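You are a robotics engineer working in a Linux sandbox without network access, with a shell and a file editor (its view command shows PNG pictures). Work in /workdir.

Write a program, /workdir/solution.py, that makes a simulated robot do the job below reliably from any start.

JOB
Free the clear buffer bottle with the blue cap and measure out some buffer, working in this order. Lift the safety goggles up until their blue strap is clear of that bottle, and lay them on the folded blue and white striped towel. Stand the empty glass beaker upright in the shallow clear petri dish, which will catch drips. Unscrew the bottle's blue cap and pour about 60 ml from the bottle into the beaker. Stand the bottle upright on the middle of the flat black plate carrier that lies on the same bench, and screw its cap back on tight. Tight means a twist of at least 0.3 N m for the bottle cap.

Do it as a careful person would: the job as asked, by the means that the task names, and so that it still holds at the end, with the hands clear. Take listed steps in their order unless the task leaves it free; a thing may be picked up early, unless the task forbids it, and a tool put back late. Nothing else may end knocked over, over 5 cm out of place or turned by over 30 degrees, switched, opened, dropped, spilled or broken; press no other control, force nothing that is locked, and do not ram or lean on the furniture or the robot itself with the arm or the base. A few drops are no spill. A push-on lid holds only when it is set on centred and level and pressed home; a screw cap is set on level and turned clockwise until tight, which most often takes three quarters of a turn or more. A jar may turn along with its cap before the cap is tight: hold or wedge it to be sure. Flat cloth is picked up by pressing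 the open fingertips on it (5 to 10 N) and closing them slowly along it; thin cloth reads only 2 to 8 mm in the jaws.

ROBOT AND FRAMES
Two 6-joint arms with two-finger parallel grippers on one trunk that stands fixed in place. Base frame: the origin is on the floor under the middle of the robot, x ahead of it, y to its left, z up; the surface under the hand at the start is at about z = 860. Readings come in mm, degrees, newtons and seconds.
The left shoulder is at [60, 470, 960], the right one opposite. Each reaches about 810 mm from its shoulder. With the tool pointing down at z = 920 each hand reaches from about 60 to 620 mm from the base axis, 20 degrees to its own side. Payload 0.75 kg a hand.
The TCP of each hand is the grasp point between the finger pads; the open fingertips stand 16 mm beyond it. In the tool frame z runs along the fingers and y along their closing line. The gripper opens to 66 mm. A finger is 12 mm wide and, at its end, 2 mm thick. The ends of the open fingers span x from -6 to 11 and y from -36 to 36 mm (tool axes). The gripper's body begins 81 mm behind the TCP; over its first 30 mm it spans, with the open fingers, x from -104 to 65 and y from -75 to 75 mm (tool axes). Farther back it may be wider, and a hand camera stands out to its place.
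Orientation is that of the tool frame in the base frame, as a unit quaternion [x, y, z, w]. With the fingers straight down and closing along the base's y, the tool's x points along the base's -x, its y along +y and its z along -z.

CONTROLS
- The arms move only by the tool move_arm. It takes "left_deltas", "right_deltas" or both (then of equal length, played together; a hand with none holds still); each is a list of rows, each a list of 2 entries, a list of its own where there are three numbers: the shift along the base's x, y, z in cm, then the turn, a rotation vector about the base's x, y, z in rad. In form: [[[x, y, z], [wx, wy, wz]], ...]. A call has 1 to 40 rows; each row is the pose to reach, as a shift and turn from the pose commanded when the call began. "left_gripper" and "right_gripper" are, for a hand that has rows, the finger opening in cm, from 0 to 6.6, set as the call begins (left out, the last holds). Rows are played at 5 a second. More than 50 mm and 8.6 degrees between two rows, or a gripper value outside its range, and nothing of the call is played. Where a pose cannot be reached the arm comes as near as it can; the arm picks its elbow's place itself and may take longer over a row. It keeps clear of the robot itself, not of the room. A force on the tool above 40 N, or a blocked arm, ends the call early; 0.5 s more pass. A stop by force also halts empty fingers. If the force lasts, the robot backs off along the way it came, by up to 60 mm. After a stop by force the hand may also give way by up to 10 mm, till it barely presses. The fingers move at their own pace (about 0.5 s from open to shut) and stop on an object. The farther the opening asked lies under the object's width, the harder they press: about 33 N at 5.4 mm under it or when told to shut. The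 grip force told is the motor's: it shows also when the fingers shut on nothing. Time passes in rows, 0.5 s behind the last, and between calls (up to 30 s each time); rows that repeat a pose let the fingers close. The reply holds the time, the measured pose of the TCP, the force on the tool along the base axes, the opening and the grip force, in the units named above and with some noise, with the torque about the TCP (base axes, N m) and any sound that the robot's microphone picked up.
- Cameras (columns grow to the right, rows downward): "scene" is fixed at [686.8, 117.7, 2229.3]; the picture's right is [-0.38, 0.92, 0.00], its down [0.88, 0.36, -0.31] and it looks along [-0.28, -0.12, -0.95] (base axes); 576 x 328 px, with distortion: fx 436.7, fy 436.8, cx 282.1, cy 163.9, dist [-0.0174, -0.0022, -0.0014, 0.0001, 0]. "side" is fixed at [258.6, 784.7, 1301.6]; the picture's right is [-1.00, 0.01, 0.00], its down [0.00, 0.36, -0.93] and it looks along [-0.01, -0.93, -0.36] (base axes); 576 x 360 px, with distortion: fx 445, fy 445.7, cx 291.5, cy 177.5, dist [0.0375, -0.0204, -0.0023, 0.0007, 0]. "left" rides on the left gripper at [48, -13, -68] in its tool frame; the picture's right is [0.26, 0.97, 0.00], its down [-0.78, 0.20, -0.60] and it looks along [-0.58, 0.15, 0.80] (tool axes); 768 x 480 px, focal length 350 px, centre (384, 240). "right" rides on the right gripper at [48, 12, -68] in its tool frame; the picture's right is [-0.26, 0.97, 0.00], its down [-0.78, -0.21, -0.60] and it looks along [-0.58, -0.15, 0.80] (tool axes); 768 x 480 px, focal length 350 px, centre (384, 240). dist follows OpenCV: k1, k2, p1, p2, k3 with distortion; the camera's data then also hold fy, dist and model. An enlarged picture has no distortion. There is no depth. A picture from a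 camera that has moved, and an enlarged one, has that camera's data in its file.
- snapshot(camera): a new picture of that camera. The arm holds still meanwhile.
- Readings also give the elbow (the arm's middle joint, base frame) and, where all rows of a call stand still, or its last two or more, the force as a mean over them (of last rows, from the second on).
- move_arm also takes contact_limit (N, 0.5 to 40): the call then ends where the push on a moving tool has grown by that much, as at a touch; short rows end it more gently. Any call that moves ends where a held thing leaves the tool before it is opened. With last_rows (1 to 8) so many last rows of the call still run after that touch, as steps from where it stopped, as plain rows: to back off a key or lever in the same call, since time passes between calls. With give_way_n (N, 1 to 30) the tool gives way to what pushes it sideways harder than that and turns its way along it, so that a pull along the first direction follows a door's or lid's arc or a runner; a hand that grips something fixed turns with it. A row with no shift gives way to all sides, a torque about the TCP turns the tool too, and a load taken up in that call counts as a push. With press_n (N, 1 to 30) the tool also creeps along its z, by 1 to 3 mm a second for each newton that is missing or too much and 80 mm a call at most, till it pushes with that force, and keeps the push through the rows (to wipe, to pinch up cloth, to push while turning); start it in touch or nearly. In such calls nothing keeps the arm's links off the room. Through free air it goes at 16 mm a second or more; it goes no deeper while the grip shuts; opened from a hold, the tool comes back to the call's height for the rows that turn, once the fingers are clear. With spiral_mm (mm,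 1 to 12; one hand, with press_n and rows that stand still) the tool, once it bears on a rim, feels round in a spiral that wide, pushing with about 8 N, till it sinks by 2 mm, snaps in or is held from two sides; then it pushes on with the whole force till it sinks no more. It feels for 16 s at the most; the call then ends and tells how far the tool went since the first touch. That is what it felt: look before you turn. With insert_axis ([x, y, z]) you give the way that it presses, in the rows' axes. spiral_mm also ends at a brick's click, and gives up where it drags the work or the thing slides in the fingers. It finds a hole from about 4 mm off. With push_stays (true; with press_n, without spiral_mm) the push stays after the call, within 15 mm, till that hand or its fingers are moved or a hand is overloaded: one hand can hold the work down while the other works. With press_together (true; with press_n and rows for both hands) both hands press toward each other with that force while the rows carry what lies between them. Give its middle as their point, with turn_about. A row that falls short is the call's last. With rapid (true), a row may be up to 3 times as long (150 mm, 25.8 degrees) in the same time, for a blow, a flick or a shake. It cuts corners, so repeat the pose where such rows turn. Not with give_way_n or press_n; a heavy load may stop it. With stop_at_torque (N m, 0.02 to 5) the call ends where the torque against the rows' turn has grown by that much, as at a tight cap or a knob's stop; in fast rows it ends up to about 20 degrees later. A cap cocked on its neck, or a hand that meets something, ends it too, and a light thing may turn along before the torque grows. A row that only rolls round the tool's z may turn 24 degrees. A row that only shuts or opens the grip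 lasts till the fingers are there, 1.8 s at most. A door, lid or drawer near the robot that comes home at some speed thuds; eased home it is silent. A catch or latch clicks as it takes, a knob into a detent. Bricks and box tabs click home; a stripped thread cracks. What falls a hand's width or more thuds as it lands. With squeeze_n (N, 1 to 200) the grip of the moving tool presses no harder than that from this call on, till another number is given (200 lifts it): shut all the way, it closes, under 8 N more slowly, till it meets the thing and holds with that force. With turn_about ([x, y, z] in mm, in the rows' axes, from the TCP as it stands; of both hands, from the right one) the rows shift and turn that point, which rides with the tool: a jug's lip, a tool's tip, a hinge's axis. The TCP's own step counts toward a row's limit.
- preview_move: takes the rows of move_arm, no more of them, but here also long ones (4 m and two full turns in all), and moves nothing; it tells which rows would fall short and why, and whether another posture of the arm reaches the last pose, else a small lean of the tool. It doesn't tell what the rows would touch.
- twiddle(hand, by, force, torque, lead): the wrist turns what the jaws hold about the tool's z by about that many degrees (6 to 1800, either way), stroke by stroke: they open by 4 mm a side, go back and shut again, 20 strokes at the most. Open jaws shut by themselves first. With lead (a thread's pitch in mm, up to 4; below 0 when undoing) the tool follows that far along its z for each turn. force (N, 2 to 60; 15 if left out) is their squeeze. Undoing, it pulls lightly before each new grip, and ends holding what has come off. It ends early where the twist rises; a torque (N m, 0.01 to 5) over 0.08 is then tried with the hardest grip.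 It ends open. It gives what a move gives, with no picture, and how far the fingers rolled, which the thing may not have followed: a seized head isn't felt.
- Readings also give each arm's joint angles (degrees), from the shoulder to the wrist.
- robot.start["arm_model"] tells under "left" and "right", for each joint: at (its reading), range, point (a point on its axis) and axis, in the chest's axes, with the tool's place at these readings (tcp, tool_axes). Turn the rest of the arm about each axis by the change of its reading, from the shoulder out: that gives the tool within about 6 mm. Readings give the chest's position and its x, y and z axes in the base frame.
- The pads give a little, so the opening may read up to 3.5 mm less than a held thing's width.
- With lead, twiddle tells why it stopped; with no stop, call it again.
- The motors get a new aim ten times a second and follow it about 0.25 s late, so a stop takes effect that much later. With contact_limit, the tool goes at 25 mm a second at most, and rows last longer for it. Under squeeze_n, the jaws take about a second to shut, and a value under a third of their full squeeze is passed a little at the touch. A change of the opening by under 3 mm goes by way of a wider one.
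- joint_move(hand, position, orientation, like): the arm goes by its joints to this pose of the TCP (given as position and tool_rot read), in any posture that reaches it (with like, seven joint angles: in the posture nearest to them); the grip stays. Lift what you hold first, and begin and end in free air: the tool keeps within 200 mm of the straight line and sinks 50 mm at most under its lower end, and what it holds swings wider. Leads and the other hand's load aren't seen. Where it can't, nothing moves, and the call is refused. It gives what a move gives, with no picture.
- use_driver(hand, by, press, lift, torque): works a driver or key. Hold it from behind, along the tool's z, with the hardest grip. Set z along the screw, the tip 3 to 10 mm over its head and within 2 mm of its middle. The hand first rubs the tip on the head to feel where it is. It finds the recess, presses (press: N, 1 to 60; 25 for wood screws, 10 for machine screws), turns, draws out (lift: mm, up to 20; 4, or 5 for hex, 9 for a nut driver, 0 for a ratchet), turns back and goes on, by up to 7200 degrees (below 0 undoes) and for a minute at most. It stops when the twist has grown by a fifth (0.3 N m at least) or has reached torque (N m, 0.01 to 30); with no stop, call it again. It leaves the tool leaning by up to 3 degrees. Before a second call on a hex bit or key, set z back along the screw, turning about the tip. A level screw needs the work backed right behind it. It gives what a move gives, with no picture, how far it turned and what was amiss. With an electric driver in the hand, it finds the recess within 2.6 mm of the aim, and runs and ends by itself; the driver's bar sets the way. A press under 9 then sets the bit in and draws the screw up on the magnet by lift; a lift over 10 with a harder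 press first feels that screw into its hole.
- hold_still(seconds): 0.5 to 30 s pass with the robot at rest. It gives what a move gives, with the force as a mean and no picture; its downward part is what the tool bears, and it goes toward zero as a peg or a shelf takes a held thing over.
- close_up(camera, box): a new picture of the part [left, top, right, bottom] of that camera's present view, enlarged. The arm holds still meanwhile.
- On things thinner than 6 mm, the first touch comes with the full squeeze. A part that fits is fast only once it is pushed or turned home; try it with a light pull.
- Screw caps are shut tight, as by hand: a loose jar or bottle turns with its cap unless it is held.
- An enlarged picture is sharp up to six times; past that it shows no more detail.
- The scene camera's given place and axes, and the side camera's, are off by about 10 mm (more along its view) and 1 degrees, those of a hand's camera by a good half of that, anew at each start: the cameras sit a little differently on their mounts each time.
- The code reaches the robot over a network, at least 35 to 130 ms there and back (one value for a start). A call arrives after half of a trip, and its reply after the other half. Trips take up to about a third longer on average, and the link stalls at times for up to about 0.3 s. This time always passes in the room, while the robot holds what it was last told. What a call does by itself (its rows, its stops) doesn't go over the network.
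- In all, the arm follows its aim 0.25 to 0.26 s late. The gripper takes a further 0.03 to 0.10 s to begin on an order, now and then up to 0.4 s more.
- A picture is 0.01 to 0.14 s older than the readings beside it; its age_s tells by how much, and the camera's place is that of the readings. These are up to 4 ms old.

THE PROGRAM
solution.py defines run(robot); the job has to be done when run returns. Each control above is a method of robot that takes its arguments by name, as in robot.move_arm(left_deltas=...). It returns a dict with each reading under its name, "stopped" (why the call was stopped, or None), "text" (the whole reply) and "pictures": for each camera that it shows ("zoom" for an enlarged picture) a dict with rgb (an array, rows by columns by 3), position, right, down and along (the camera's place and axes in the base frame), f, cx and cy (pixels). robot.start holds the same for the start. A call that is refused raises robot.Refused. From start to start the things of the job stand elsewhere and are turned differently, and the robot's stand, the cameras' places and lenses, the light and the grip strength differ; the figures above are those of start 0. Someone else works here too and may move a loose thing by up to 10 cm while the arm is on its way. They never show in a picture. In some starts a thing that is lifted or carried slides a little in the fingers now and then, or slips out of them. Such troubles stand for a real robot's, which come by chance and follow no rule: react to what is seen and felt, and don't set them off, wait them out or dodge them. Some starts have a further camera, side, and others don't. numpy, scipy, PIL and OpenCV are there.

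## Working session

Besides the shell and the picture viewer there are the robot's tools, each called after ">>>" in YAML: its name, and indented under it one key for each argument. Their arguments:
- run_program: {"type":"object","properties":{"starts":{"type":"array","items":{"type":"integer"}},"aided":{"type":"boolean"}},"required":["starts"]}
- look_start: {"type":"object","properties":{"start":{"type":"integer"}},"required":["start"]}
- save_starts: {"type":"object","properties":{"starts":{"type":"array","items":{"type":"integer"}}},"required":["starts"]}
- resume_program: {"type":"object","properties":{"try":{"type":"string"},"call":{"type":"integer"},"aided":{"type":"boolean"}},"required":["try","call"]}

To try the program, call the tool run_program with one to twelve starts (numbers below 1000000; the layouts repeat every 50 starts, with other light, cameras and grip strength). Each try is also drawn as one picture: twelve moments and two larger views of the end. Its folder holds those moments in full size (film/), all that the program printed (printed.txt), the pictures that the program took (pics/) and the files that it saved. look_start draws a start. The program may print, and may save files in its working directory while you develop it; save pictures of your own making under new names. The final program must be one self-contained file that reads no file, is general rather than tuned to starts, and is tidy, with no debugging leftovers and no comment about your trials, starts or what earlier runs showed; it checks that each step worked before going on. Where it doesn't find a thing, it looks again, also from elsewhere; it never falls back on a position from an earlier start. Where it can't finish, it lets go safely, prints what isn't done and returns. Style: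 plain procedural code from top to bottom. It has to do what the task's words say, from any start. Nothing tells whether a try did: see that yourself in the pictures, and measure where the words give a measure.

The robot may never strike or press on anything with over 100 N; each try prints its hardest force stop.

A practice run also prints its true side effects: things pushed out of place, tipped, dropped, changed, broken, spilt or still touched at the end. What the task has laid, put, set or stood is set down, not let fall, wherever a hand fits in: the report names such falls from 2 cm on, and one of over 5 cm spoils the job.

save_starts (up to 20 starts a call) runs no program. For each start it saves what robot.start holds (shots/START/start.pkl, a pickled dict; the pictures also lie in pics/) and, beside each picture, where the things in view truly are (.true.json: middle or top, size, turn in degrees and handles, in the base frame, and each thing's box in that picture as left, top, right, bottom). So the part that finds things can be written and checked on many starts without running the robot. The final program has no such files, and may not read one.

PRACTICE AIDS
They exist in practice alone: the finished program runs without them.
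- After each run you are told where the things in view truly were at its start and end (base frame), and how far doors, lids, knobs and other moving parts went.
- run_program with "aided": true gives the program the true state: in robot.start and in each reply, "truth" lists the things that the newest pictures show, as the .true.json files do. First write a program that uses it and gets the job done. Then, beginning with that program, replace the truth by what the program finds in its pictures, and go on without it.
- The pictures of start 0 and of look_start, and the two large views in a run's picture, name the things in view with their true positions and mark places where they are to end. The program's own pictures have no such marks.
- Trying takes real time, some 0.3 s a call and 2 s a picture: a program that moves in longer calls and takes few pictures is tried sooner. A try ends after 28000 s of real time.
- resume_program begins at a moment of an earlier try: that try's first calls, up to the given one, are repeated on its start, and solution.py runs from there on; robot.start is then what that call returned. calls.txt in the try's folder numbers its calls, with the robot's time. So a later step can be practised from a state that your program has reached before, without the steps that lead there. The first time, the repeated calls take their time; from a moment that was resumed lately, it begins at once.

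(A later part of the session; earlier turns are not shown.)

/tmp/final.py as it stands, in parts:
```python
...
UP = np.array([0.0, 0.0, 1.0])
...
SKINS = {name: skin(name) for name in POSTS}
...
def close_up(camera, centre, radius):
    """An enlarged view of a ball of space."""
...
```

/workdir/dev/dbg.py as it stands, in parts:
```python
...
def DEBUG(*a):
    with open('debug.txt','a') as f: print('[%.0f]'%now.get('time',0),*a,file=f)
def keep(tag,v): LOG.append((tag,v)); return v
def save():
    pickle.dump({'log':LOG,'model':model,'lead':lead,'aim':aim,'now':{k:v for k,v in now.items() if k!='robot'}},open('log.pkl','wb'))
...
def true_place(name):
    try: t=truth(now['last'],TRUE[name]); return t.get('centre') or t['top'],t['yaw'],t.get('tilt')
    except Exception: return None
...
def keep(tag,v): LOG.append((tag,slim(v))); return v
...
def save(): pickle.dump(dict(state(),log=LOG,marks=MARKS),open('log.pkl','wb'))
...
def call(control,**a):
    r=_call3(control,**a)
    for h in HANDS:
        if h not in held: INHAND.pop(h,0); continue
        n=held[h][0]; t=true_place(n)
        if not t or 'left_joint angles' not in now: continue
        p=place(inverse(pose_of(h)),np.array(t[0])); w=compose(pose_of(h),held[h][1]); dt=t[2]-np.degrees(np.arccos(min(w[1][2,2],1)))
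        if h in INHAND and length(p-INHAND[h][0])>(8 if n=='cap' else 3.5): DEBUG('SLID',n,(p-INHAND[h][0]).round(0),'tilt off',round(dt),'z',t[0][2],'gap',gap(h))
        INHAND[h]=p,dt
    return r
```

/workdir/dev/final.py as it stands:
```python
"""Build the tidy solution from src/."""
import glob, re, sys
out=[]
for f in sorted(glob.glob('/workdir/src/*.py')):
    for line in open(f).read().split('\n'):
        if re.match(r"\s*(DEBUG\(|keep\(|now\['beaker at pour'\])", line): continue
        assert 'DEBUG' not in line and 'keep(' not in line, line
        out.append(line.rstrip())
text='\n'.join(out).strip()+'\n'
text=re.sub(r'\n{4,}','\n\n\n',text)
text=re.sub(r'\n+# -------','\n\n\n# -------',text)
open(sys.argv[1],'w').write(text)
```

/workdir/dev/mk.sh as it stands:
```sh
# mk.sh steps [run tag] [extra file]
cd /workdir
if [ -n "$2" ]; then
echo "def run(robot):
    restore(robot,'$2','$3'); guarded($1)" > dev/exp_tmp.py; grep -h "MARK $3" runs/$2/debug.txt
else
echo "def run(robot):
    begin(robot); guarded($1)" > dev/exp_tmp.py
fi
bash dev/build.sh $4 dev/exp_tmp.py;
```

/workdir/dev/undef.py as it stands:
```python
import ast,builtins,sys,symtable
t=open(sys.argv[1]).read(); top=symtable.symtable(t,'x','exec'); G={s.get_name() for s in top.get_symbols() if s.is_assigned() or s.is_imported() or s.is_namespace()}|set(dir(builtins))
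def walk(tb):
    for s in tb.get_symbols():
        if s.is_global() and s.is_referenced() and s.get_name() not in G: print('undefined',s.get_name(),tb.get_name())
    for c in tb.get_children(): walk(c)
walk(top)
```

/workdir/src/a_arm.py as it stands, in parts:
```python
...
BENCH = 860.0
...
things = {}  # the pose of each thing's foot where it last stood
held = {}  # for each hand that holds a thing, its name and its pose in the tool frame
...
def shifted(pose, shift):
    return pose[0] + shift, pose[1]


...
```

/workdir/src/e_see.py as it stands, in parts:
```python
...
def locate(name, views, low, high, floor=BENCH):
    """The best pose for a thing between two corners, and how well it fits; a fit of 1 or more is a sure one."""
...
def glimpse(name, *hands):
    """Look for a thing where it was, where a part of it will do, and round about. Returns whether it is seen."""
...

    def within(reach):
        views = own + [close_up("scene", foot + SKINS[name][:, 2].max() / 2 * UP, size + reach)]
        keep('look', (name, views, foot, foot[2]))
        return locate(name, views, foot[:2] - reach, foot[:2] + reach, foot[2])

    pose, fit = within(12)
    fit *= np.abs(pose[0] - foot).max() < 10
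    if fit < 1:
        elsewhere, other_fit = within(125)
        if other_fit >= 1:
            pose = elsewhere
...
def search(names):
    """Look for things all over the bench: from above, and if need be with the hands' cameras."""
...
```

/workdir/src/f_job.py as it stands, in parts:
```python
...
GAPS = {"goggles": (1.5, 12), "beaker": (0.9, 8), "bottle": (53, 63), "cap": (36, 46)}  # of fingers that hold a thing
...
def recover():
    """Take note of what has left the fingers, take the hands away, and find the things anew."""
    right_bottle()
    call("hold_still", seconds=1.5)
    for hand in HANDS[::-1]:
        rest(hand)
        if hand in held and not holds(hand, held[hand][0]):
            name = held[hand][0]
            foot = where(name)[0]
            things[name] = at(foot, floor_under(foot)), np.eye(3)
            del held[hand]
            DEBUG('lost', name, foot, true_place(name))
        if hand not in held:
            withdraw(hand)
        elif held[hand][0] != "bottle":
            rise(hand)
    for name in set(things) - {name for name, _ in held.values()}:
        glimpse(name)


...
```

View /workdir/runs/052_start211/film.png

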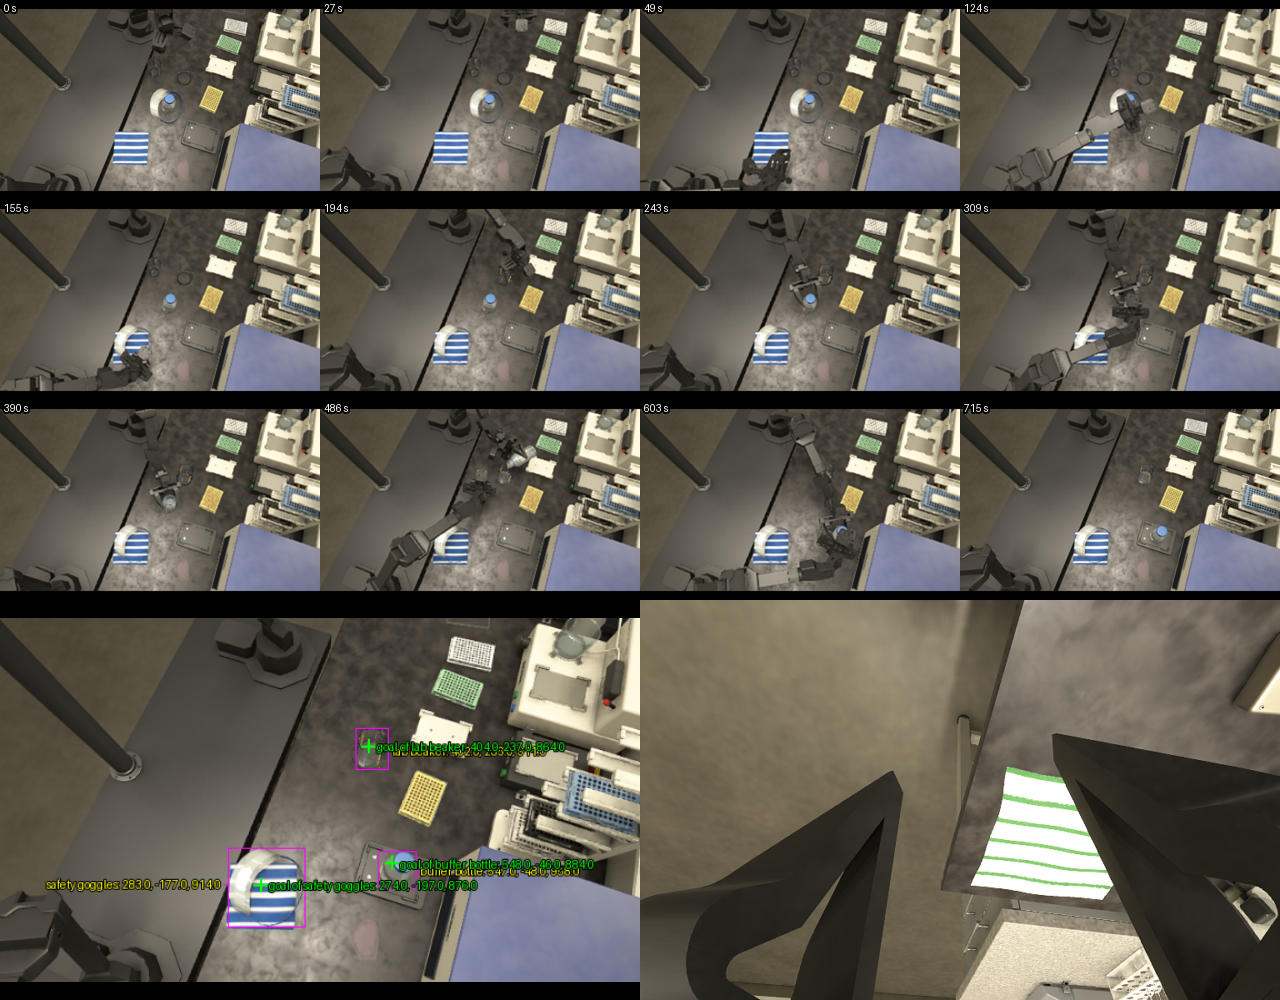

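>>> run_program:
  starts: [209,224,226,228,229,230,232,233,234,236]
  aided: true

```text
start 209: the program ran to its end; ended at 781 s after 377 calls; force stops 0; side effects: none; picture: runs/053_start209/film.png
truly, at the start (base frame, mm): safety goggles middle [415.0, 0.0, 897.0], turned -90.0 degrees; blotting towel top [375.0, -200.0, 876.0], turned -90.0 degrees; lab beaker middle [324.0, 280.0, 907.0], turned -136.0 degrees; petri dish top [477.0, 162.0, 864.0], turned 45.0 degrees; buffer bottle middle [425.0, 0.0, 934.0], turned -90.0 degrees; bench carrier top [553.0, -239.0, 884.0], turned -2.0 degrees; bottle cap middle [425.0, 0.0, 1003.0], turned -90.0 degrees; blotting towel middle [375.0, -200.0, 868.0], turned -90.0 degrees; petri dish middle [477.0, 162.0, 867.0], turned 45.0 degrees; plate carrier middle [553.0, -234.0, 875.0], turned -2.0 degrees
truly, at the end (base frame, mm): safety goggles middle [376.0, -184.0, 914.0], turned -111.0 degrees; blotting towel top [375.0, -200.0, 876.0], turned -90.0 degrees; lab beaker middle [483.0, 163.0, 911.0], turned -136.0 degrees; petri dish top [477.0, 161.0, 864.0], turned 46.0 degrees; buffer bottle middle [553.0, -225.0, 958.0], turned -70.0 degrees; bench carrier top [553.0, -228.0, 884.0], turned 0.0 degrees
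truly, parts that move: barcode scan key slides from 0 (shut) to 3 (open) mm: -0 at the start, -0 to -0 on the way, -0 at the end; dispenser wash key slides from 0 (shut) to 3 (open) mm: -0 at the start, -0 to -0 on the way, -0 at the end; bench plate reader open key slides from 0 (shut) to 3 (open) mm: -0 at the start, -0 to -0 on the way, -0 at the end; dispenser fill key slides from 0 (shut) to 3 (open) mm: -0 at the start, -0 to -0 on the way, -0 at the end; bench plate reader read key slides from 0 (shut) to 3 (open) mm: -0 at the start, -0 to -0 on the way, -0 at the end; bench plate reader tray slides from 0 (shut) to 190 (open) mm: 0 at the start, 0 to 0 on the way, 0 at the end; incubator door turns from 0 (shut) to 115 (open) degrees: 0 at the start, 0 to 0 on the way, 0 at the end
The beaker holds about 58 ml.

start 224: the program ran to its end; ended at 727 s after 354 calls; force stops 0; side effects: none; picture: runs/053_start224/film.png
truly, at the start (base frame, mm): safety goggles middle [365.0, 50.0, 897.0], turned -90.0 degrees; blotting towel top [282.0, -234.0, 876.0], turned 159.0 degrees; lab beaker middle [269.0, 278.0, 907.0], turned 79.0 degrees; petri dish top [421.0, 289.0, 864.0], turned 24.0 degrees; buffer bottle middle [375.0, 50.0, 934.0], turned -90.0 degrees; bench carrier top [504.0, -145.0, 884.0], turned -173.0 degrees; bottle cap middle [375.0, 50.0, 1003.0], turned -90.0 degrees; petri dish middle [421.0, 289.0, 867.0], turned 24.0 degrees; blotting towel middle [282.0, -234.0, 868.0], turned 159.0 degrees; teaching block middle [550.0, -610.0, 877.0], turned -82.0 degrees; plate lid middle [570.0, 170.0, 872.0], turned -6.0 degrees; bench plate reader open key middle [671.0, -278.0, 1042.0], slid to -0.0 (shut 0.0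, open 3.0); microplate middle [570.0, 170.0, 867.0], turned -6.0 degrees; incubator door middle [728.0, -527.0, 1034.0], turned to 0.0 degrees (shut 0.0, open 115.0)
truly, at the end (base frame, mm): safety goggles middle [273.0, -226.0, 914.0], turned -73.0 degrees; blotting towel top [282.0, -234.0, 876.0], turned 159.0 degrees; lab beaker middle [422.0, 288.0, 911.0], turned 96.0 degrees; petri dish top [421.0, 289.0, 864.0], turned 24.0 degrees; buffer bottle middle [484.0, -132.0, 958.0], turned -108.0 degrees; bench carrier top [485.0, -135.0, 884.0], turned -172.0 degrees
truly, parts that move: bench plate reader open key slides from 0 (shut) to 3 (open) mm: -0 at the start, -0 to -0 on the way, -0 at the end; incubator door turns from 0 (shut) to 115 (open) degrees: 0 at the start, 0 to 0 on the way, 0 at the end; barcode scan key slides from 0 (shut) to 3 (open) mm: -0 at the start, -0 to -0 on the way, -0 at the end; dispenser wash key slides from 0 (shut) to 3 (open) mm: -0 at the start, -0 to -0 on the way, -0 at the end; bench plate reader read key slides from 0 (shut) to 3 (open) mm: -0 at the start, -0 to -0 on the way, -0 at the end; bench plate reader tray slides from 0 (shut) to 190 (open) mm: 0 at the start, 0 to 0 on the way, 0 at the end; incubator heat key slides from 0 (shut) to 3 (open) mm: -0 at the start, -0 to -0 on the way, -0 at the end
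The beaker holds about 59 ml.

start 226: the program ran to its end; ended at 785 s after 381 calls; force stops 0; side effects: none; picture: runs/053_start226/film.png
truly, at the start (base frame, mm): safety goggles middle [415.0, -100.0, 897.0], turned -90.0 degrees; blotting towel top [327.0, -295.0, 876.0], turned -101.0 degrees; lab beaker middle [326.0, 121.0, 907.0], turned -48.0 degrees; petri dish top [433.0, 203.0, 864.0], turned -90.0 degrees; buffer bottle middle [425.0, -100.0, 934.0], turned -90.0 degrees; bench carrier top [610.0, -209.0, 884.0], turned -130.0 degrees; bottle cap middle [425.0, -100.0, 1003.0], turned -90.0 degrees; blotting towel middle [327.0, -295.0, 868.0], turned -101.0 degrees; petri dish middle [433.0, 203.0, 867.0], turned -90.0 degrees; plate carrier middle [614.0, -212.0, 875.0], turned -130.0 degrees; microplate middle [640.0, 500.0, 867.0], turned -86.0 degrees
truly, at the end (base frame, mm): safety goggles middle [327.0, -290.0, 914.0], turned -76.0 degrees; blotting towel top [327.0, -295.0, 876.0], turned -101.0 degrees; lab beaker middle [435.0, 204.0, 911.0], turned -25.0 degrees; petri dish top [433.0, 203.0, 864.0], turned -90.0 degrees; buffer bottle middle [602.0, -195.0, 958.0], turned -88.0 degrees; bench carrier top [601.0, -197.0, 884.0], turned -130.0 degrees
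truly, parts that move: dispenser wash key slides from 0 (shut) to 3 (open) mm: -0 at the start, -0 to -0 on the way, -0 at the end; dispenser fill key slides from 0 (shut) to 3 (open) mm: -0 at the start, -0 to -0 on the way, -0 at the end; barcode scan key slides from 0 (shut) to 3 (open) mm: -0 at the start, -0 to -0 on the way, -0 at the end; bench plate reader open key slides from 0 (shut) to 3 (open) mm: -0 at the start, -0 to -0 on the way, -0 at the end; bench plate reader read key slides from 0 (shut) to 3 (open) mm: -0 at the start, -0 to -0 on the way, -0 at the end; bench plate reader tray slides from 0 (shut) to 190 (open) mm: 0 at the start, 0 to 0 on the way, 0 at the end
The beaker holds about 65 ml.

start 228: the program ran to its end; ended at 794 s after 378 calls; force stops 0; side effects: none; picture: runs/053_start228/film.png
truly, at the start (base frame, mm): safety goggles middle [465.0, -50.0, 897.0], turned -90.0 degrees; blotting towel top [402.0, -336.0, 876.0], turned -63.0 degrees; lab beaker middle [384.0, 196.0, 907.0], turned 21.0 degrees; petri dish top [522.0, 148.0, 864.0], turned -44.0 degrees; buffer bottle middle [475.0, -50.0, 934.0], turned -90.0 degrees; bench carrier top [640.0, -276.0, 884.0], turned 109.0 degrees; bottle cap middle [475.0, -50.0, 1003.0], turned -90.0 degrees; petri dish middle [522.0, 148.0, 867.0], turned -44.0 degrees; blotting towel middle [402.0, -336.0, 868.0], turned -63.0 degrees
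truly, at the end (base frame, mm): safety goggles middle [402.0, -326.0, 914.0], turned -80.0 degrees; blotting towel top [402.0, -336.0, 876.0], turned -63.0 degrees; lab beaker middle [524.0, 143.0, 911.0], turned 18.0 degrees; petri dish top [523.0, 147.0, 864.0], turned -44.0 degrees; buffer bottle middle [634.0, -265.0, 958.0], turned -90.0 degrees; bench carrier top [633.0, -266.0, 884.0], turned 109.0 degrees
truly, parts that move: bench plate reader open key slides from 0 (shut) to 3 (open) mm: -0 at the start, -0 to -0 on the way, -0 at the end; bench plate reader read key slides from 0 (shut) to 3 (open) mm: -0 at the start, -0 to -0 on the way, -0 at the end; bench plate reader tray slides from 0 (shut) to 190 (open) mm: 0 at the start, 0 to 0 on the way, 0 at the end; incubator door turns from 0 (shut) to 115 (open) degrees: 0 at the start, 0 to 0 on the way, 0 at the end; barcode scan key slides from 0 (shut) to 3 (open) mm: -0 at the start, -0 to -0 on the way, -0 at the end; dispenser wash key slides from 0 (shut) to 3 (open) mm: -0 at the start, -0 to -0 on the way, -0 at the end
The beaker holds about 58 ml.

start 229: the program ran to its end; ended at 785 s after 384 calls; force stops 0; side effects: none; picture: runs/053_start229/film.png
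truly, at the start (base frame, mm): safety goggles middle [365.0, 100.0, 897.0], turned -90.0 degrees; blotting towel top [295.0, -85.0, 876.0], turned 88.0 degrees; lab beaker middle [322.0, 380.0, 907.0], turned -108.0 degrees; petri dish top [447.0, 277.0, 864.0], turned 115.0 degrees; buffer bottle middle [375.0, 100.0, 934.0], turned -90.0 degrees; bench carrier top [550.0, -178.0, 884.0], turned 129.0 degrees; bottle cap middle [375.0, 100.0, 1003.0], turned -90.0 degrees; petri dish middle [447.0, 277.0, 867.0], turned 115.0 degrees; teaching block middle [550.0, -560.0, 877.0], turned -82.0 degrees; plate lid middle [570.0, 220.0, 872.0], turned -6.0 degrees; microplate middle [570.0, 220.0, 867.0], turned -6.0 degrees; plate nest middle [570.0, 410.0, 872.0], turned -90.0 degrees; incubator door middle [728.0, -477.0, 1034.0], turned to 0.0 degrees (shut 0.0, open 115.0)
truly, at the end (base frame, mm): safety goggles middle [297.0, -85.0, 914.0], turned -114.0 degrees; blotting towel top [295.0, -85.0, 876.0], turned 88.0 degrees; lab beaker middle [446.0, 277.0, 911.0], turned -121.0 degrees; petri dish top [447.0, 277.0, 864.0], turned 115.0 degrees; buffer bottle middle [550.0, -163.0, 958.0], turned -102.0 degrees; bench carrier top [545.0, -166.0, 884.0], turned 129.0 degrees
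truly, parts that move: incubator door turns from 0 (shut) to 115 (open) degrees: 0 at the start, 0 to 0 on the way, 0 at the end; barcode scan key slides from 0 (shut) to 3 (open) mm: -0 at the start, -0 to -0 on the way, -0 at the end; bench plate reader open key slides from 0 (shut) to 3 (open) mm: -0 at the start, -0 to -0 on the way, -0 at the end; bench plate reader read key slides from 0 (shut) to 3 (open) mm: -0 at the start, -0 to -0 on the way, -0 at the end; bench plate reader tray slides from 0 (shut) to 190 (open) mm: 0 at the start, 0 to 0 on the way, 0 at the end
The beaker holds about 58 ml.

start 230: the program ran to its end; ended at 758 s after 379 calls; force stops 0; side effects: none; picture: runs/053_start230/film.png
truly, at the start (base frame, mm): safety goggles middle [415.0, 0.0, 897.0], turned -90.0 degrees; blotting towel top [314.0, -297.0, 876.0], turned 179.0 degrees; lab beaker middle [280.0, 214.0, 907.0], turned 180.0 degrees; petri dish top [470.0, 286.0, 864.0], turned -25.0 degrees; buffer bottle middle [425.0, 0.0, 934.0], turned -90.0 degrees; bench carrier top [628.0, -75.0, 884.0], turned -67.0 degrees; bottle cap middle [425.0, 0.0, 1003.0], turned -90.0 degrees; blotting towel middle [314.0, -297.0, 868.0], turned 179.0 degrees; petri dish middle [470.0, 286.0, 867.0], turned -25.0 degrees
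truly, at the end (base frame, mm): safety goggles middle [311.0, -287.0, 914.0], turned -60.0 degrees; blotting towel top [314.0, -297.0, 876.0], turned 179.0 degrees; lab beaker middle [472.0, 288.0, 911.0], turned -158.0 degrees; petri dish top [470.0, 286.0, 864.0], turned -25.0 degrees; buffer bottle middle [613.0, -63.0, 958.0], turned -104.0 degrees; bench carrier top [615.0, -69.0, 884.0], turned -67.0 degrees
truly, parts that move: barcode scan key slides from 0 (shut) to 3 (open) mm: -0 at the start, -0 to -0 on the way, -0 at the end; dispenser wash key slides from 0 (shut) to 3 (open) mm: -0 at the start, -0 to -0 on the way, -0 at the end; bench plate reader open key slides from 0 (shut) to 3 (open) mm: -0 at the start, -0 to -0 on the way, -0 at the end; dispenser fill key slides from 0 (shut) to 3 (open) mm: -0 at the start, -0 to -0 on the way, -0 at the end; bench plate reader read key slides from 0 (shut) to 3 (open) mm: -0 at the start, -0 to -0 on the way, -0 at the end; bench plate reader tray slides from 0 (shut) to 190 (open) mm: 0 at the start, 0 to 0 on the way, 0 at the end; incubator door turns from 0 (shut) to 115 (open) degrees: 0 at the start, 0 to 0 on the way, 0 at the end
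The beaker holds about 63 ml.

start 232: the program ran to its end; ended at 667 s after 330 calls; force stops 0; side effects: none; picture: runs/053_start232/film.png
truly, at the start (base frame, mm): safety goggles middle [365.0, 50.0, 897.0], turned -90.0 degrees; blotting towel top [306.0, -267.0, 876.0], turned -149.0 degrees; lab beaker middle [277.0, 241.0, 907.0], turned 137.0 degrees; petri dish top [399.0, 258.0, 864.0], turned 67.0 degrees; buffer bottle middle [375.0, 50.0, 934.0], turned -90.0 degrees; bench carrier top [535.0, -99.0, 884.0], turned 17.0 degrees; bottle cap middle [375.0, 50.0, 1003.0], turned -90.0 degrees; petri dish middle [399.0, 258.0, 867.0], turned 67.0 degrees; blotting towel middle [306.0, -267.0, 868.0], turned -149.0 degrees; plate lid middle [570.0, 170.0, 872.0], turned -6.0 degrees; teaching block middle [550.0, -610.0, 877.0], turned -82.0 degrees; microplate middle [570.0, 170.0, 867.0], turned -6.0 degrees; bench plate reader open key middle [671.0, -278.0, 1042.0], slid to -0.0 (shut 0.0, open 3.0); plate nest middle [570.0, 360.0, 872.0], turned -90.0 degrees; incubator door middle [728.0, -527.0, 1034.0], turned to 0.0 degrees (shut 0.0, open 115.0)
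truly, at the end (base frame, mm): safety goggles middle [302.0, -264.0, 914.0], turned -56.0 degrees; blotting towel top [306.0, -267.0, 876.0], turned -149.0 degrees; lab beaker middle [402.0, 251.0, 911.0], turned 161.0 degrees; petri dish top [399.0, 257.0, 864.0], turned 67.0 degrees; buffer bottle middle [538.0, -102.0, 958.0], turned -101.0 degrees; bench carrier top [535.0, -99.0, 884.0], turned 17.0 degrees
truly, parts that move: bench plate reader open key slides from 0 (shut) to 3 (open) mm: -0 at the start, -0 to -0 on the way, -0 at the end; incubator door turns from 0 (shut) to 115 (open) degrees: 0 at the start, 0 to 0 on the way, 0 at the end; barcode scan key slides from 0 (shut) to 3 (open) mm: -0 at the start, -0 to -0 on the way, -0 at the end; dispenser wash key slides from 0 (shut) to 3 (open) mm: -0 at the start, -0 to -0 on the way, -0 at the end; bench plate reader read key slides from 0 (shut) to 3 (open) mm: -0 at the start, -0 to -0 on the way, -0 at the end; bench plate reader tray slides from 0 (shut) to 190 (open) mm: 0 at the start, 0 to 0 on the way, 0 at the end; dispenser fill key slides from 0 (shut) to 3 (open) mm: -0 at the start, -0 to -0 on the way, -0 at the end
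The beaker holds about 58 ml.

start 233: the program ran to its end; ended at 769 s after 390 calls; force stops 0; side effects: none; picture: runs/053_start233/film.png
truly, at the start (base frame, mm): safety goggles middle [365.0, 50.0, 897.0], turned -90.0 degrees; blotting towel top [282.0, -188.0, 876.0], turned -54.0 degrees; lab beaker middle [370.0, 315.0, 907.0], turned 122.0 degrees; petri dish top [421.0, 206.0, 864.0], turned -90.0 degrees; buffer bottle middle [375.0, 50.0, 934.0], turned -90.0 degrees; bench carrier top [564.0, -118.0, 884.0], turned -81.0 degrees; bottle cap middle [375.0, 50.0, 1003.0], turned -90.0 degrees; petri dish middle [421.0, 206.0, 867.0], turned -90.0 degrees; teaching block middle [550.0, -610.0, 877.0], turned -82.0 degrees; blotting towel middle [282.0, -188.0, 868.0], turned -54.0 degrees; plate lid middle [570.0, 170.0, 872.0], turned -6.0 degrees; microplate middle [570.0, 170.0, 867.0], turned -6.0 degrees; bench plate reader open key middle [671.0, -278.0, 1042.0], slid to -0.0 (shut 0.0, open 3.0); plate nest middle [570.0, 360.0, 872.0], turned -90.0 degrees; incubator door middle [728.0, -527.0, 1034.0], turned to 0.0 degrees (shut 0.0, open 115.0)
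truly, at the end (base frame, mm): safety goggles middle [286.0, -185.0, 914.0], turned -80.0 degrees; blotting towel top [282.0, -188.0, 876.0], turned -54.0 degrees; lab beaker middle [421.0, 206.0, 911.0], turned 109.0 degrees; petri dish top [421.0, 206.0, 864.0], turned -90.0 degrees; buffer bottle middle [566.0, -101.0, 958.0], turned -109.0 degrees; bench carrier top [559.0, -99.0, 884.0], turned -79.0 degrees
truly, parts that move: bench plate reader open key slides from 0 (shut) to 3 (open) mm: -0 at the start, -0 to -0 on the way, -0 at the end; incubator door turns from 0 (shut) to 115 (open) degrees: 0 at the start, 0 to 0 on the way, 0 at the end; barcode scan key slides from 0 (shut) to 3 (open) mm: -0 at the start, -0 to -0 on the way, -0 at the end; dispenser wash key slides from 0 (shut) to 3 (open) mm: -0 at the start, -0 to -0 on the way, -0 at the end; bench plate reader read key slides from 0 (shut) to 3 (open) mm: -0 at the start, -0 to -0 on the way, -0 at the end; bench plate reader tray slides from 0 (shut) to 190 (open) mm: 0 at the start, 0 to 0 on the way, 0 at the end; dispenser fill key slides from 0 (shut) to 3 (open) mm: -0 at the start, -0 to -0 on the way, -0 at the end
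The beaker holds about 58 ml.

start 234: the program ran to its end; ended at 795 s after 397 calls; force stops 0; side effects: none; picture: runs/053_start234/film.png
truly, at the start (base frame, mm): safety goggles middle [365.0, 50.0, 897.0], turned -90.0 degrees; blotting towel top [344.0, -229.0, 876.0], turned -33.0 degrees; lab beaker middle [256.0, 246.0, 907.0], turned -50.0 degrees; petri dish top [447.0, 208.0, 864.0], turned -157.0 degrees; buffer bottle middle [375.0, 50.0, 934.0], turned -90.0 degrees; bench carrier top [571.0, -17.0, 884.0], turned -147.0 degrees; bottle cap middle [375.0, 50.0, 1003.0], turned -90.0 degrees; petri dish middle [447.0, 208.0, 867.0], turned -157.0 degrees; blotting towel middle [344.0, -229.0, 868.0], turned -33.0 degrees; teaching block middle [550.0, -610.0, 877.0], turned -82.0 degrees; plate lid middle [570.0, 170.0, 872.0], turned -6.0 degrees; bench plate reader open key middle [671.0, -278.0, 1042.0], slid to -0.0 (shut 0.0, open 3.0); microplate middle [570.0, 170.0, 867.0], turned -6.0 degrees; incubator door middle [728.0, -527.0, 1034.0], turned to 0.0 degrees (shut 0.0, open 115.0)
truly, at the end (base frame, mm): safety goggles middle [339.0, -224.0, 914.0], turned -50.0 degrees; blotting towel top [344.0, -229.0, 876.0], turned -33.0 degrees; lab beaker middle [448.0, 209.0, 911.0], turned -33.0 degrees; petri dish top [447.0, 208.0, 864.0], turned -157.0 degrees; buffer bottle middle [565.0, -26.0, 958.0], turned -101.0 degrees; bench carrier top [564.0, -26.0, 884.0], turned -148.0 degrees
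truly, parts that move: bench plate reader open key slides from 0 (shut) to 3 (open) mm: -0 at the start, -0 to -0 on the way, -0 at the end; incubator door turns from 0 (shut) to 115 (open) degrees: 0 at the start, 0 to 0 on the way, 0 at the end; barcode scan key slides from 0 (shut) to 3 (open) mm: -0 at the start, -0 to -0 on the way, -0 at the end; dispenser wash key slides from 0 (shut) to 3 (open) mm: -0 at the start, -0 to -0 on the way, -0 at the end; bench plate reader read key slides from 0 (shut) to 3 (open) mm: -0 at the start, -0 to -0 on the way, -0 at the end; bench plate reader tray slides from 0 (shut) to 190 (open) mm: 0 at the start, 0 to 0 on the way, 0 at the end; dispenser fill key slides from 0 (shut) to 3 (open) mm: -0 at the start, -0 to -0 on the way, -0 at the end
make_room: it found no way there; nothing moved
The beaker holds about 58 ml.

start 236: the program ran to its end; ended at 862 s after 456 calls; force stops 1, the hardest at 40 N; side effects: none; picture: runs/053_start236/film.png
truly, at the start (base frame, mm): safety goggles middle [415.0, 100.0, 897.0], turned -90.0 degrees; blotting towel top [390.0, -105.0, 876.0], turned 92.0 degrees; lab beaker middle [326.0, 297.0, 907.0], turned 22.0 degrees; petri dish top [477.0, 345.0, 864.0], turned -3.0 degrees; buffer bottle middle [425.0, 100.0, 934.0], turned -90.0 degrees; bench carrier top [599.0, -155.0, 884.0], turned -19.0 degrees; bottle cap middle [425.0, 100.0, 1003.0], turned -90.0 degrees; petri dish middle [477.0, 345.0, 867.0], turned -3.0 degrees; teaching block middle [600.0, -560.0, 877.0], turned -82.0 degrees; blotting towel middle [390.0, -105.0, 868.0], turned 92.0 degrees; plate lid middle [620.0, 220.0, 872.0], turned -6.0 degrees; microplate middle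 [620.0, 220.0, 867.0], turned -6.0 degrees
truly, at the end (base frame, mm): safety goggles middle [388.0, -102.0, 914.0], turned -104.0 degrees; blotting towel top [390.0, -105.0, 876.0], turned 92.0 degrees; lab beaker middle [478.0, 343.0, 911.0], turned 28.0 degrees; petri dish top [477.0, 345.0, 864.0], turned -3.0 degrees; buffer bottle middle [598.0, -138.0, 958.0], turned -105.0 degrees; bench carrier top [595.0, -139.0, 884.0], turned -18.0 degrees
truly, parts that move: barcode scan key slides from 0 (shut) to 3 (open) mm: -0 at the start, -0 to -0 on the way, -0 at the end; bench plate reader open key slides from 0 (shut) to 3 (open) mm: -0 at the start, -0 to -0 on the way, -0 at the end; bench plate reader read key slides from 0 (shut) to 3 (open) mm: -0 at the start, -0 to -0 on the way, -0 at the end; incubator door turns from 0 (shut) to 115 (open) degrees: 0 at the start, 0 to 0 on the way, 0 at the end; bench plate reader tray slides from 0 (shut) to 190 (open) mm: 0 at the start, 0 to 0 on the way, 0 at the end; dispenser wash key slides from 0 (shut) to 3 (open) mm: -0 at the start, -0 to -0 on the way, -0 at the end; dispenser fill key slides from 0 (shut) to 3 (open) mm: -0 at the start, -0 to -0 on the way, -0 at the end; incubator heat key slides from 0 (shut) to 3 (open) mm: -0 at the start, -0 to -0 on the way, -0 at the end
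The beaker holds about 58 ml.
return_carrier: the right arm was stopped in row 6 (right hand): the force on the tool passed its limit at 40 N (the readings are from after the stop); the commanded pose is now the measured one
```

```bash
cd /workdir; grep -a -B3 -A12 "retry" runs/053_start234/debug.txt | cut -c1-200 | head -30; echo; sed -n '/MARK leave_bottle/,$p' runs/053_start236/debug.txt | cut -c1-215 | grep -v "locate \(dish\|beaker\|towel\|goggles\)"
```

```text
[206] locate bottle 0.9 [381.33  54.85 860.  ] 0.0 ['scene', 'scene', 'scene', 'scene', 'scene', 'scene'] true ([376.0, 51.0, 934.0], -92.0, 0)
[206] locate carrier 0.83 [576.54 -11.59 860.  ] 304.0 ['scene', 'scene', 'scene', 'scene', 'scene', 'scene'] true ([571.0, -17.0, 884.0], -147.0, None)
[206] places [0. 0. 0.] [-36. -36.   0.] 56.27994054038754
[232] retry make_room it found no way there; nothing moved ^^
  File "solution.py", line 2036, in call
    r=_call3(control,**a)
  File "solution.py", line 2021, in call
    return _call2(control,**a)
  File "solution.py", line 1972, in call
    r=_call(control,**a); now['last']={k:v for k,v in r.items() if k!='pictures'}
  File "solution.py", line 191, in call
    reply = getattr(now["robot"], control)(**arguments)
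    return self._answer()
           ~~~~~~~~~~~~^^

[778] MARK leave_bottle call 403
[789] locate carrier 0.91 [562.69 -68.33 860.  ] 72.0 ['scene'] true ([558.0, -70.0, 884.0], -18.0, None)
[800] pressed [-0.5 -0.1  1.9  0.3 -0.3  0.2] [-5.5, -5.4, 26.3] ([558.0, -70.0, 884.0], -18.0, None) 84 40 [-14.33 -46.93  41.4 ] 6 66 0.0
[802]   leg [-2.9  2.8  1.7  0.1 -0.2  0.5] [-29.0, -5.9, 24.1] ([569.0, -74.0, 884.0], -18.0, None)
[803]   leg [-3.5  3.7  2.   0.  -0.1  0.5] [-27.9, -1.9, 24.4] ([581.0, -82.0, 884.0], -18.0, None)
[805]   leg [-6.1  8.6  1.8  0.  -0.2  0.9] [-28.1, 0.8, 23.7] ([587.0, -88.0, 884.0], -17.0, None)
[806] STOP move_arm stopped in row 6 (right hand): the force on the tool passed its limit at 40 N (the readings are from after the stop); the commanded pose is now the measured one
[806] retry return_carrier the right arm was stopped in row 6 (right hand): the force on the tool passed its limit at 40 N (the readings are from after the stop); the commanded pose is now the measured one 
[821] locate carrier 0.18 [570.85 -62.56 860.  ] 165.0 ['scene'] true ([591.0, -102.0, 884.0], -17.0, None)
[821] locate carrier 0.84 [596.11 -99.64 860.  ] 73.0 ['scene'] true ([591.0, -102.0, 884.0], -17.0, None)
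[821] locate bottle 0.06 [566.6 -72.5 884. ] 0.0 ['scene'] true ([593.0, -101.0, 958.0], -105.0, 0)
[821] locate bottle 0.63 [596.65 -98.54 884.  ] 0.0 ['scene'] true ([593.0, -101.0, 958.0], -105.0, 0)
[833] locate carrier 0.91 [596.1  -99.76 860.  ] 73.0 ['scene'] true ([591.0, -102.0, 884.0], -17.0, None)
[843] pressed [-0.3 -1.3  2.1 -0.2 -0.2  0.2] [1.8, -1.3, 27.4] ([591.0, -102.0, 884.0], -17.0, None) 73 40 [-17.03 -55.61  41.4 ] 6 66 -1.0
[844]   leg [-1.7  2.5  2.  -0.2 -0.2  0. ] [17.4, 13.5, 18.8] ([591.0, -105.0, 884.0], -17.0, None)
[845]   leg [-2.1  3.5  2.  -0.5 -0.1  0.3] [15.9, 14.4, 19.2] ([591.0, -111.0, 884.0], -17.0, None)
[847]   leg [-2.   3.2  2.  -0.6 -0.1  0.4] [14.4, 13.5, 20.3] ([592.0, -118.0, 884.0], -17.0, None)
[848]   leg [-2.6  6.   1.8 -0.7  0.1  0.7] [14.2, 13.6, 19.1] ([592.0, -122.0, 884.0], -17.0, None)
[850]   leg [-0.8  2.2  1.8 -0.7  0.1  0.5] [17.8, 13.4, 19.8] ([595.0, -132.0, 884.0], -17.0, None)
[851]   leg [-1.1  2.1  1.9 -0.2 -0.1  0.2] [16.8, 13.8, 20.9] ([596.0, -139.0, 884.0], -18.0, None)
[854] locate bottle 0.89 [ 602.11 -136.15  884.  ] 0.0 ['scene'] true ([598.0, -138.0, 958.0], -105.0, 0)
[860] locate carrier 0.91 [ 600.43 -137.06  860.  ] 73.0 ['scene'] true ([595.0, -139.0, 884.0], -18.0, None)
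[860] locate bottle 0.89 [ 602.25 -136.37  884.  ] 0.0 ['scene'] true ([598.0, -138.0, 958.0], -105.0, 0)
[860] end 1.9486537165864122 ([598.0, -138.0, 958.0], -105.0, 0) ([595.0, -139.0, 884.0], -18.0, None)
[860] locate bottle 0.89 [ 602.17 -136.34  884.  ] 0.0 ['scene'] true ([598.0, -138.0, 958.0], -105.0, 0)
[860] cpu 12.6
[860] MARK return_carrier call 456
```

```bash
cd /workdir && for d in runs/04[4-9]_* runs/05[1-3]_*; do r=$(grep -a -E "SLID (cap|beaker|bottle)|lost|left the tool" $d/debug.txt | cut -c1-75 | sed 's/tilt off/t/; s/SLID //; s/  */ /g' | head -3 | tr '\n' '|'); [ -n "$r" ] && echo "$(basename $d): $r"; done | cut -c1-190
```

```text
044_start101: [360] cap [-6. 7. 2.] t -1 z 1142.0 gap 40.5|[392] cap [ -1. -10. 2.] t -1 z 1068.0 gap 40.5|[485] cap [-6. 6. 3.] t -1 z 1119.0 gap 40.5|
044_start109: [516] bottle [ 1. -1. -5.] t 2 z 1036.0 gap 58.3|
044_start126: [349] bottle [ 2. 1. -3.] t 2 z 1084.0 gap 58.8|[470] bottle [-0. -1. -3.] t -1 z 997.0 gap 58.0|
044_start61: [446] bottle [ 0. -1. -4.] t 0 z 997.0 gap 58.3|
044_start67: [322] bottle [22. 0. 2.] t 1 z 937.0 gap 59.3|[450] bottle [-1. -0. -5.] t 0 z 999.0 gap 58.0|[511] bottle [ 2. 1. -5.] t 3 z 1023.0 gap 56.8|
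044_start80: [338] STOP move_arm stopped in row 6 (left hand): the held thing left the t|[338] bottle [125. -1. 31.] t 0 z 934.0 gap 0.2|[342] lost bottle [423.12 4.78 988.04] ([425.0, -3.0,
044_start84: [327] cap [ 4. -13. 0.] t 1 z 1139.0 gap 40.4|[343] bottle [-3. 3. -0.] t -1 z 993.0 gap 59.3|[357] cap [ 6. 11. -5.] t 0 z 1043.0 gap 40.4|
045_start50: [372] cap [-8. 4. 3.] t -5 z 1147.0 gap 39.8|[384] bottle [ 0. -2. 3.] t 0 z 1086.0 gap 60.0|[403] cap [ 3. -8. -1.] t -4 z 1026.0 gap 39.7|
045_start56: [358] cap [ 8. -7. -4.] t -1 z 1144.0 gap 40.3|[388] cap [ 0. 12. -1.] t 0 z 1043.0 gap 40.3|[488] cap [ 8. -6. -3.] t 0 z 1112.0 gap 40.3|
045_start63: [391] cap [ 4. 7. -4.] t 0 z 1052.0 gap 40.3|[528] cap [ 3. 7. -5.] t 0 z 1068.0 gap 40.3|
045_start64: [518] bottle [ 2. -3. 0.] t 0 z 977.0 gap 59.4|
045_start67: [351] bottle [26. 0. 3.] t 0 z 934.0 gap 59.1|[404] bottle [28. 0. 5.] t -1 z 934.0 gap 60.7|
045_start69: [415] bottle [ 1. -1. -3.] t -1 z 995.0 gap 57.9|[420] bottle [ 3. 0. -6.] t -2 z 996.0 gap 56.6|[526] cap [ 2. 8. -2.] t 0 z 1056.0 gap 40.1|
045_start70: [389] cap [ 7. -8. -4.] t 0 z 1143.0 gap 40.5|[420] cap [ 1. 11. -0.] t 0 z 1038.0 gap 40.5|[523] cap [ 5. -6. -3.] t 0 z 1113.0 gap 40.5|
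045_start77: [368] cap [-7. 7. 2.] t 0 z 1141.0 gap 40.6|[400] cap [-2. -9. 3.] t 0 z 1079.0 gap 40.5|[550] cap [ 1. -10. 2.] t -1 z 1062.0 gap 40.4|
046_start66: [169] beaker [1. 4. 0.] t 0 z 943.0 gap 3.3|[359] cap [-6. 11. -2.] t 0 z 1149.0 gap 39.8|[362] cap [ 7. 3. -3.] t 0 z 1160.0 gap 39.8|
046_start71: [571] bottle [-3. 2. -1.] t 0 z 982.0 gap 58.7|[605] cap [-2. -8. 2.] t 0 z 1059.0 gap 39.7|
046_start73: [349] cap [ 12. -14. -5.] t -1 z 1144.0 gap 40.1|[352] cap [-5. -7. 3.] t 0 z 1156.0 gap 40.1|[362] bottle [ 2. 3. -5.] t 3 z 1083.0 gap 58.1|
047_start128: [545] cap [-3. 9. -0.] t -2 z 1073.0 gap 40.1|
047_start135: [101] STOP move_arm stopped in row 11 (right hand): the held thing left the|[101] retry move_goggles the right arm was stopped in row 11 (right hand): |[104] lost goggles [458.
047_start136: [350] cap [ 9. -5. -4.] t -1 z 1142.0 gap 40.3|[381] cap [-3. 13. -1.] t 0 z 1066.0 gap 40.3|[500] cap [ 9. -4. -4.] t -1 z 1124.0 gap 40.3|
047_start79: [370] cap [ 10. -11. -3.] t 0 z 1142.0 gap 40.7|[374] cap [-6. -8. 3.] t -1 z 1157.0 gap 40.7|[387] bottle [-3. 2. -1.] t 0 z 993.0 gap 58.9|
047_start82: [313] bottle [ 2. -0. -3.] t 2 z 978.0 gap 58.1|[452] bottle [ 2. -3. 1.] t 1 z 980.0 gap 57.9|[488] cap [ 7. -1. -5.] t -2 z 1061.0 gap 40.2|
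047_start83: [434] bottle [ 1. 1. -6.] t 0 z 997.0 gap 57.1|
049_start101: [362] cap [-7. 6. 2.] t 0 z 1143.0 gap 40.6|[394] cap [-0. -8. 2.] t 0 z 1068.0 gap 40.8|[518] cap [-6. 5. 2.] t 0 z 1119.0 gap 40.8|
049_start104: [383] cap [-0. 8. -1.] t 0 z 1066.0 gap 39.5|[531] cap [-3. 8. -1.] t 2 z 1078.0 gap 39.5|
049_start113: [484] bottle [ 3. -2. 1.] t 0 z 982.0 gap 58.5|[519] cap [-0. 10. -2.] t 0 z 1063.0 gap 40.3|[618] bottle [-0. 1. -3.] t 0 z 959.0 gap 57.8|
049_start127: [354] cap [-6. 6. 2.] t 0 z 1141.0 gap 40.4|[554] cap [-0. -8. 0.] t 9 z 1060.0 gap 40.0|
049_start135: [376] bottle [ 3. -1. 1.] t 0 z 988.0 gap 58.6|[484] bottle [-4. 1. -0.] t 1 z 982.0 gap 58.5|[490] bottle [-0. 2. -3.] t 1 z 1096.0 gap 58.5|
049_start81: [504] bottle [ 4. 0. -5.] t 3 z 1077.0 gap 57.9|
051_start200: [344] cap [-7. 2. 6.] t 0 z 1144.0 gap 40.4|[356] bottle [ 0. -0. 4.] t 0 z 1083.0 gap 59.3|[375] cap [ 4. -7. -2.] t 0 z 1029.0 gap 40.4|
051_start203: [206] bottle [29. -0. 8.] t 1 z 934.0 gap 60.3|[365] bottle [ 1. 1. -3.] t -1 z 991.0 gap 58.1|
051_start205: [341] bottle [29. 0. 6.] t 1 z 935.0 gap 59.2|[363] bottle [ 4. -1. -3.] t 3 z 1022.0 gap 58.5|[433] bottle [ 2. 0. -4.] t 0 z 993.0 gap 57.7|
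051_start207: [356] bottle [ 2. 0. -4.] t 2 z 1060.0 gap 57.9|[367] bottle [ 2. -0. -5.] t -1 z 994.0 gap 57.0|[682] bottle [19. 1. 3.] t 0 z 958.0 gap 59.0|
051_start210: [356] cap [-3. 8. 2.] t -1 z 1021.0 gap 40.0|[490] cap [-5. 7. 4.] t 0 z 1060.0 gap 40.1|[590] bottle [-0. -0. -4.] t -1 z 959.0 gap 58.2|
051_start214: [407] beaker [ 1. -0. 6.] t 1 z 937.0 gap 2.1|
051_start216: [342] cap [-2. 11. -3.] t -1 z 1148.0 gap 40.1|[361] bottle [ 3. -2. 1.] t 0 z 993.0 gap 58.7|[375] cap [-8. -6. 6.] t 0 z 1075.0 gap 40.2|
051_start219: [542] cap [ 0. 8. -3.] t 0 z 1057.0 gap 40.1|
051_start221: [346] cap [-4. 8. 0.] t 0 z 1147.0 gap 40.5|[359] bottle [ 2. -1. -4.] t 4 z 1087.0 gap 58.0|[378] cap [-3. -8. 3.] t 0 z 1049.0 gap 40.5|
052_start206: [396] cap [ 7. -10. -4.] t 0 z 1142.0 gap 40.1|[409] bottle [ 2. 2. -4.] t 2 z 1078.0 gap 58.2|[414] bottle [-4. 1. -1.] t 1 z 991.0 gap 58.2|
052_start220: [398] cap [ 8. -7. -4.] t 0 z 1143.0 gap 40.4|[410] bottle [ 1. 1. -5.] t 2 z 1082.0 gap 58.0|[415] bottle [-3. 3. -1.] t 0 z 993.0 gap 58.0|
052_start223: [366] cap [ 11. -12. -7.] t 0 z 1146.0 gap 40.1|[369] cap [-4. -8. 2.] t 0 z 1153.0 gap 40.1|[379] bottle [-0. 3. -3.] t 0 z 1089.0 gap 59.1|
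053_start224: [571] bottle [ 5. -1. -3.] t 2 z 987.0 gap 58.0|
053_start228: [406] cap [ 7. -4. -3.] t 0 z 1146.0 gap 40.2|[436] cap [-2. 9. -0.] t 1 z 1024.0 gap 40.2|[573] cap [-4. 8. 2.] t 1 z 1056.0 gap 40.2|
053_start229: [402] cap [ 8. -9. -4.] t 0 z 1144.0 gap 40.3|[433] cap [ 2. 14. -3.] t 0 z 1059.0 gap 40.3|[556] cap [ 7. -7. -4.] t 1 z 1111.0 gap 40.3|
053_start232: [348] cap [-4. -4. 6.] t 0 z 1139.0 gap 40.7|
053_start234: [429] cap [ 5. -11. 0.] t -1 z 1138.0 gap 40.3|[446] bottle [-3. 2. -1.] t 0 z 990.0 gap 58.9|[460] cap [ 6. 12. -5.] t -1 z 1044.0 gap 40.3|
053_start236: [411] cap [ 8. -6. -3.] t 0 z 1146.0 gap 40.3|[443] cap [-2. 12. -1.] t 1 z 1081.0 gap 40.3|[543] cap [ 9. -4. -2.] t 0 z 1130.0 gap 40.3|
```

```bash
cd /workdir && cp -r src old/src_c10b && python3 - <<'E'
from dev.ed import Ed
e=Ed('src/e_see.py')
e.rep('''    def within(reach):
        views = own + [close_up("scene", foot + SKINS[name][:, 2].max() / 2 * UP, size + reach)]
        keep('look', (name, views, foot, foot[2]))
        return locate(name, views, foot[:2] - reach, foot[:2] + reach, foot[2])

    pose, fit = within(12)
    fit *= np.abs(pose[0] - foot).max() < 10
    if fit < 1:
        elsewhere, other_fit = within(125)
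''','''    def near(point, reach):
        views = own + [close_up("scene", point + SKINS[name][:, 2].max() / 2 * UP, size + reach)]
        keep('look', (name, views, point, point[2]))
        return locate(name, views, point[:2] - reach, point[:2] + reach, point[2])

    pose, fit = near(foot, 12)
    fit *= np.abs(pose[0] - foot).max() < 10
    if fit < 1:
        elsewhere, other_fit = near(foot, 125)
        if 0.7 < other_fit < 1:
            elsewhere, other_fit = near(elsewhere[0], 12)
''')
e.save()
E
python3 dev/final.py /tmp/final.py && python3 dev/undef.py /tmp/final.py && python3 -m py_compile /tmp/final.py && wc /tmp/final.py && awk 'length>125' /tmp/final.py | wc -l; grep -n -i -E "debug|truth|trial|start [0-9]|pickle|open\(|earlier run|import" /tmp/final.py; head -40 /tmp/final.py
```

```text
 1900 10761 84196 /tmp/final.py
0
1:import itertools
3:import cv2
4:import numpy as np
5:from scipy import fft
6:from scipy.ndimage import maximum_filter1d
7:from scipy.spatial.distance import cdist
8:from scipy.spatial.transform import Rotation
1741:    for trial in range(20):
1742:        aside = 0.75 * np.sqrt(max(trial - 1, 0)) * level(137.5 * trial)
1870:    for trial in range(6):
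1872:            if trial:
import itertools

import cv2
import numpy as np
from scipy import fft
from scipy.ndimage import maximum_filter1d
from scipy.spatial.distance import cdist
from scipy.spatial.transform import Rotation

# Lengths are in mm, in the base frame. A pose is a pair (position, rotation matrix).
BENCH = 860.0
WORKSPACE = np.array([[150.0, -620.0], [800.0, 620.0]])
UP = np.array([0.0, 0.0, 1.0])
HANDS = ("left", "right")
SHOULDER = {"left": np.array([60.0, 470.0, 960.0]), "right": np.array([60.0, -470.0, 960.0])}
UPPER_ARM = np.array([60.0, 0.0, 300.0])
FOREARM, HAND_LENGTH = 300.0, 200.0
JOINT_LOW = np.radians([-175, -104, 14, -175, -105, -175])
JOINT_HIGH = np.radians([175, 70, 160, 175, 126, 175])
FRICTION = np.radians([0.2, 1.05, 0.42, 0.15, 0.2, 0.2])  # how far a command leads a moving joint
STIFFNESS = np.array([130, 180, 450, 45, 120, 20]) * 1000.0  # N mm per rad
SAG = np.radians([0, 0.5, 0.6, 0, 0, 0])

now = {}  # the robot and its newest readings
aim = {}  # for each hand, the motor angles last commanded
lead = {}  # how far that command leads the joints for their friction
droop = {}  # and how far beyond that it lies from their true angles in free air
things = {}  # the pose of each thing's foot where it last stood
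held = {}  # for each hand that holds a thing, its name and its pose in the tool frame
model = {}  # the joints' offsets and the true places of shoulders and cameras


class Trouble(Exception):
    """A step did not work."""


# ---------------------------------------------------------------- geometry

def rot(vector):
    return cv2.Rodrigues(np.asarray(vector, float))[0]
```

```bash
cd /workdir && python3 - <<'E'
from dev.ed import Ed
e=Ed('src/f_job.py')
e.rep('''    for name in set(things) - {name for name, _ in held.values()}:
        glimpse(name)
''','''    unseen = [name for name in sorted(set(things) - {"cap"} - {name for name, _ in held.values()}) if not glimpse(name)]
    lost = [name for name in unseen if name in GAPS and things[name][0][2] == BENCH]
    if lost and not held:
        search(lost)
''')
e.save()
E
cat > /tmp/extra.py <<'E'
def mislead():
    "the beaker is believed far from where it is, and the scene camera's overview shows nothing of it"
    global overview
    things['beaker']=shifted(things['beaker'],np.array([60,200,0.]))
    real=overview
    def blind():
        views=real()
        for v in views: v['clear'][:]=0
        return views
    overview=blind
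    try: recover()
    finally: overview=real
    DEBUG('recovered',things['beaker'][0],true_place('beaker'))
E
grep -a "MARK move_goggles" runs/053_start224/debug.txt; bash dev/mk.sh "mislead, move_beaker" 053_start224 move_goggles /tmp/extra.py
```

```text
[166] MARK move_goggles call 88
[166] MARK move_goggles call 88
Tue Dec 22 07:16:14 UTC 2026
```

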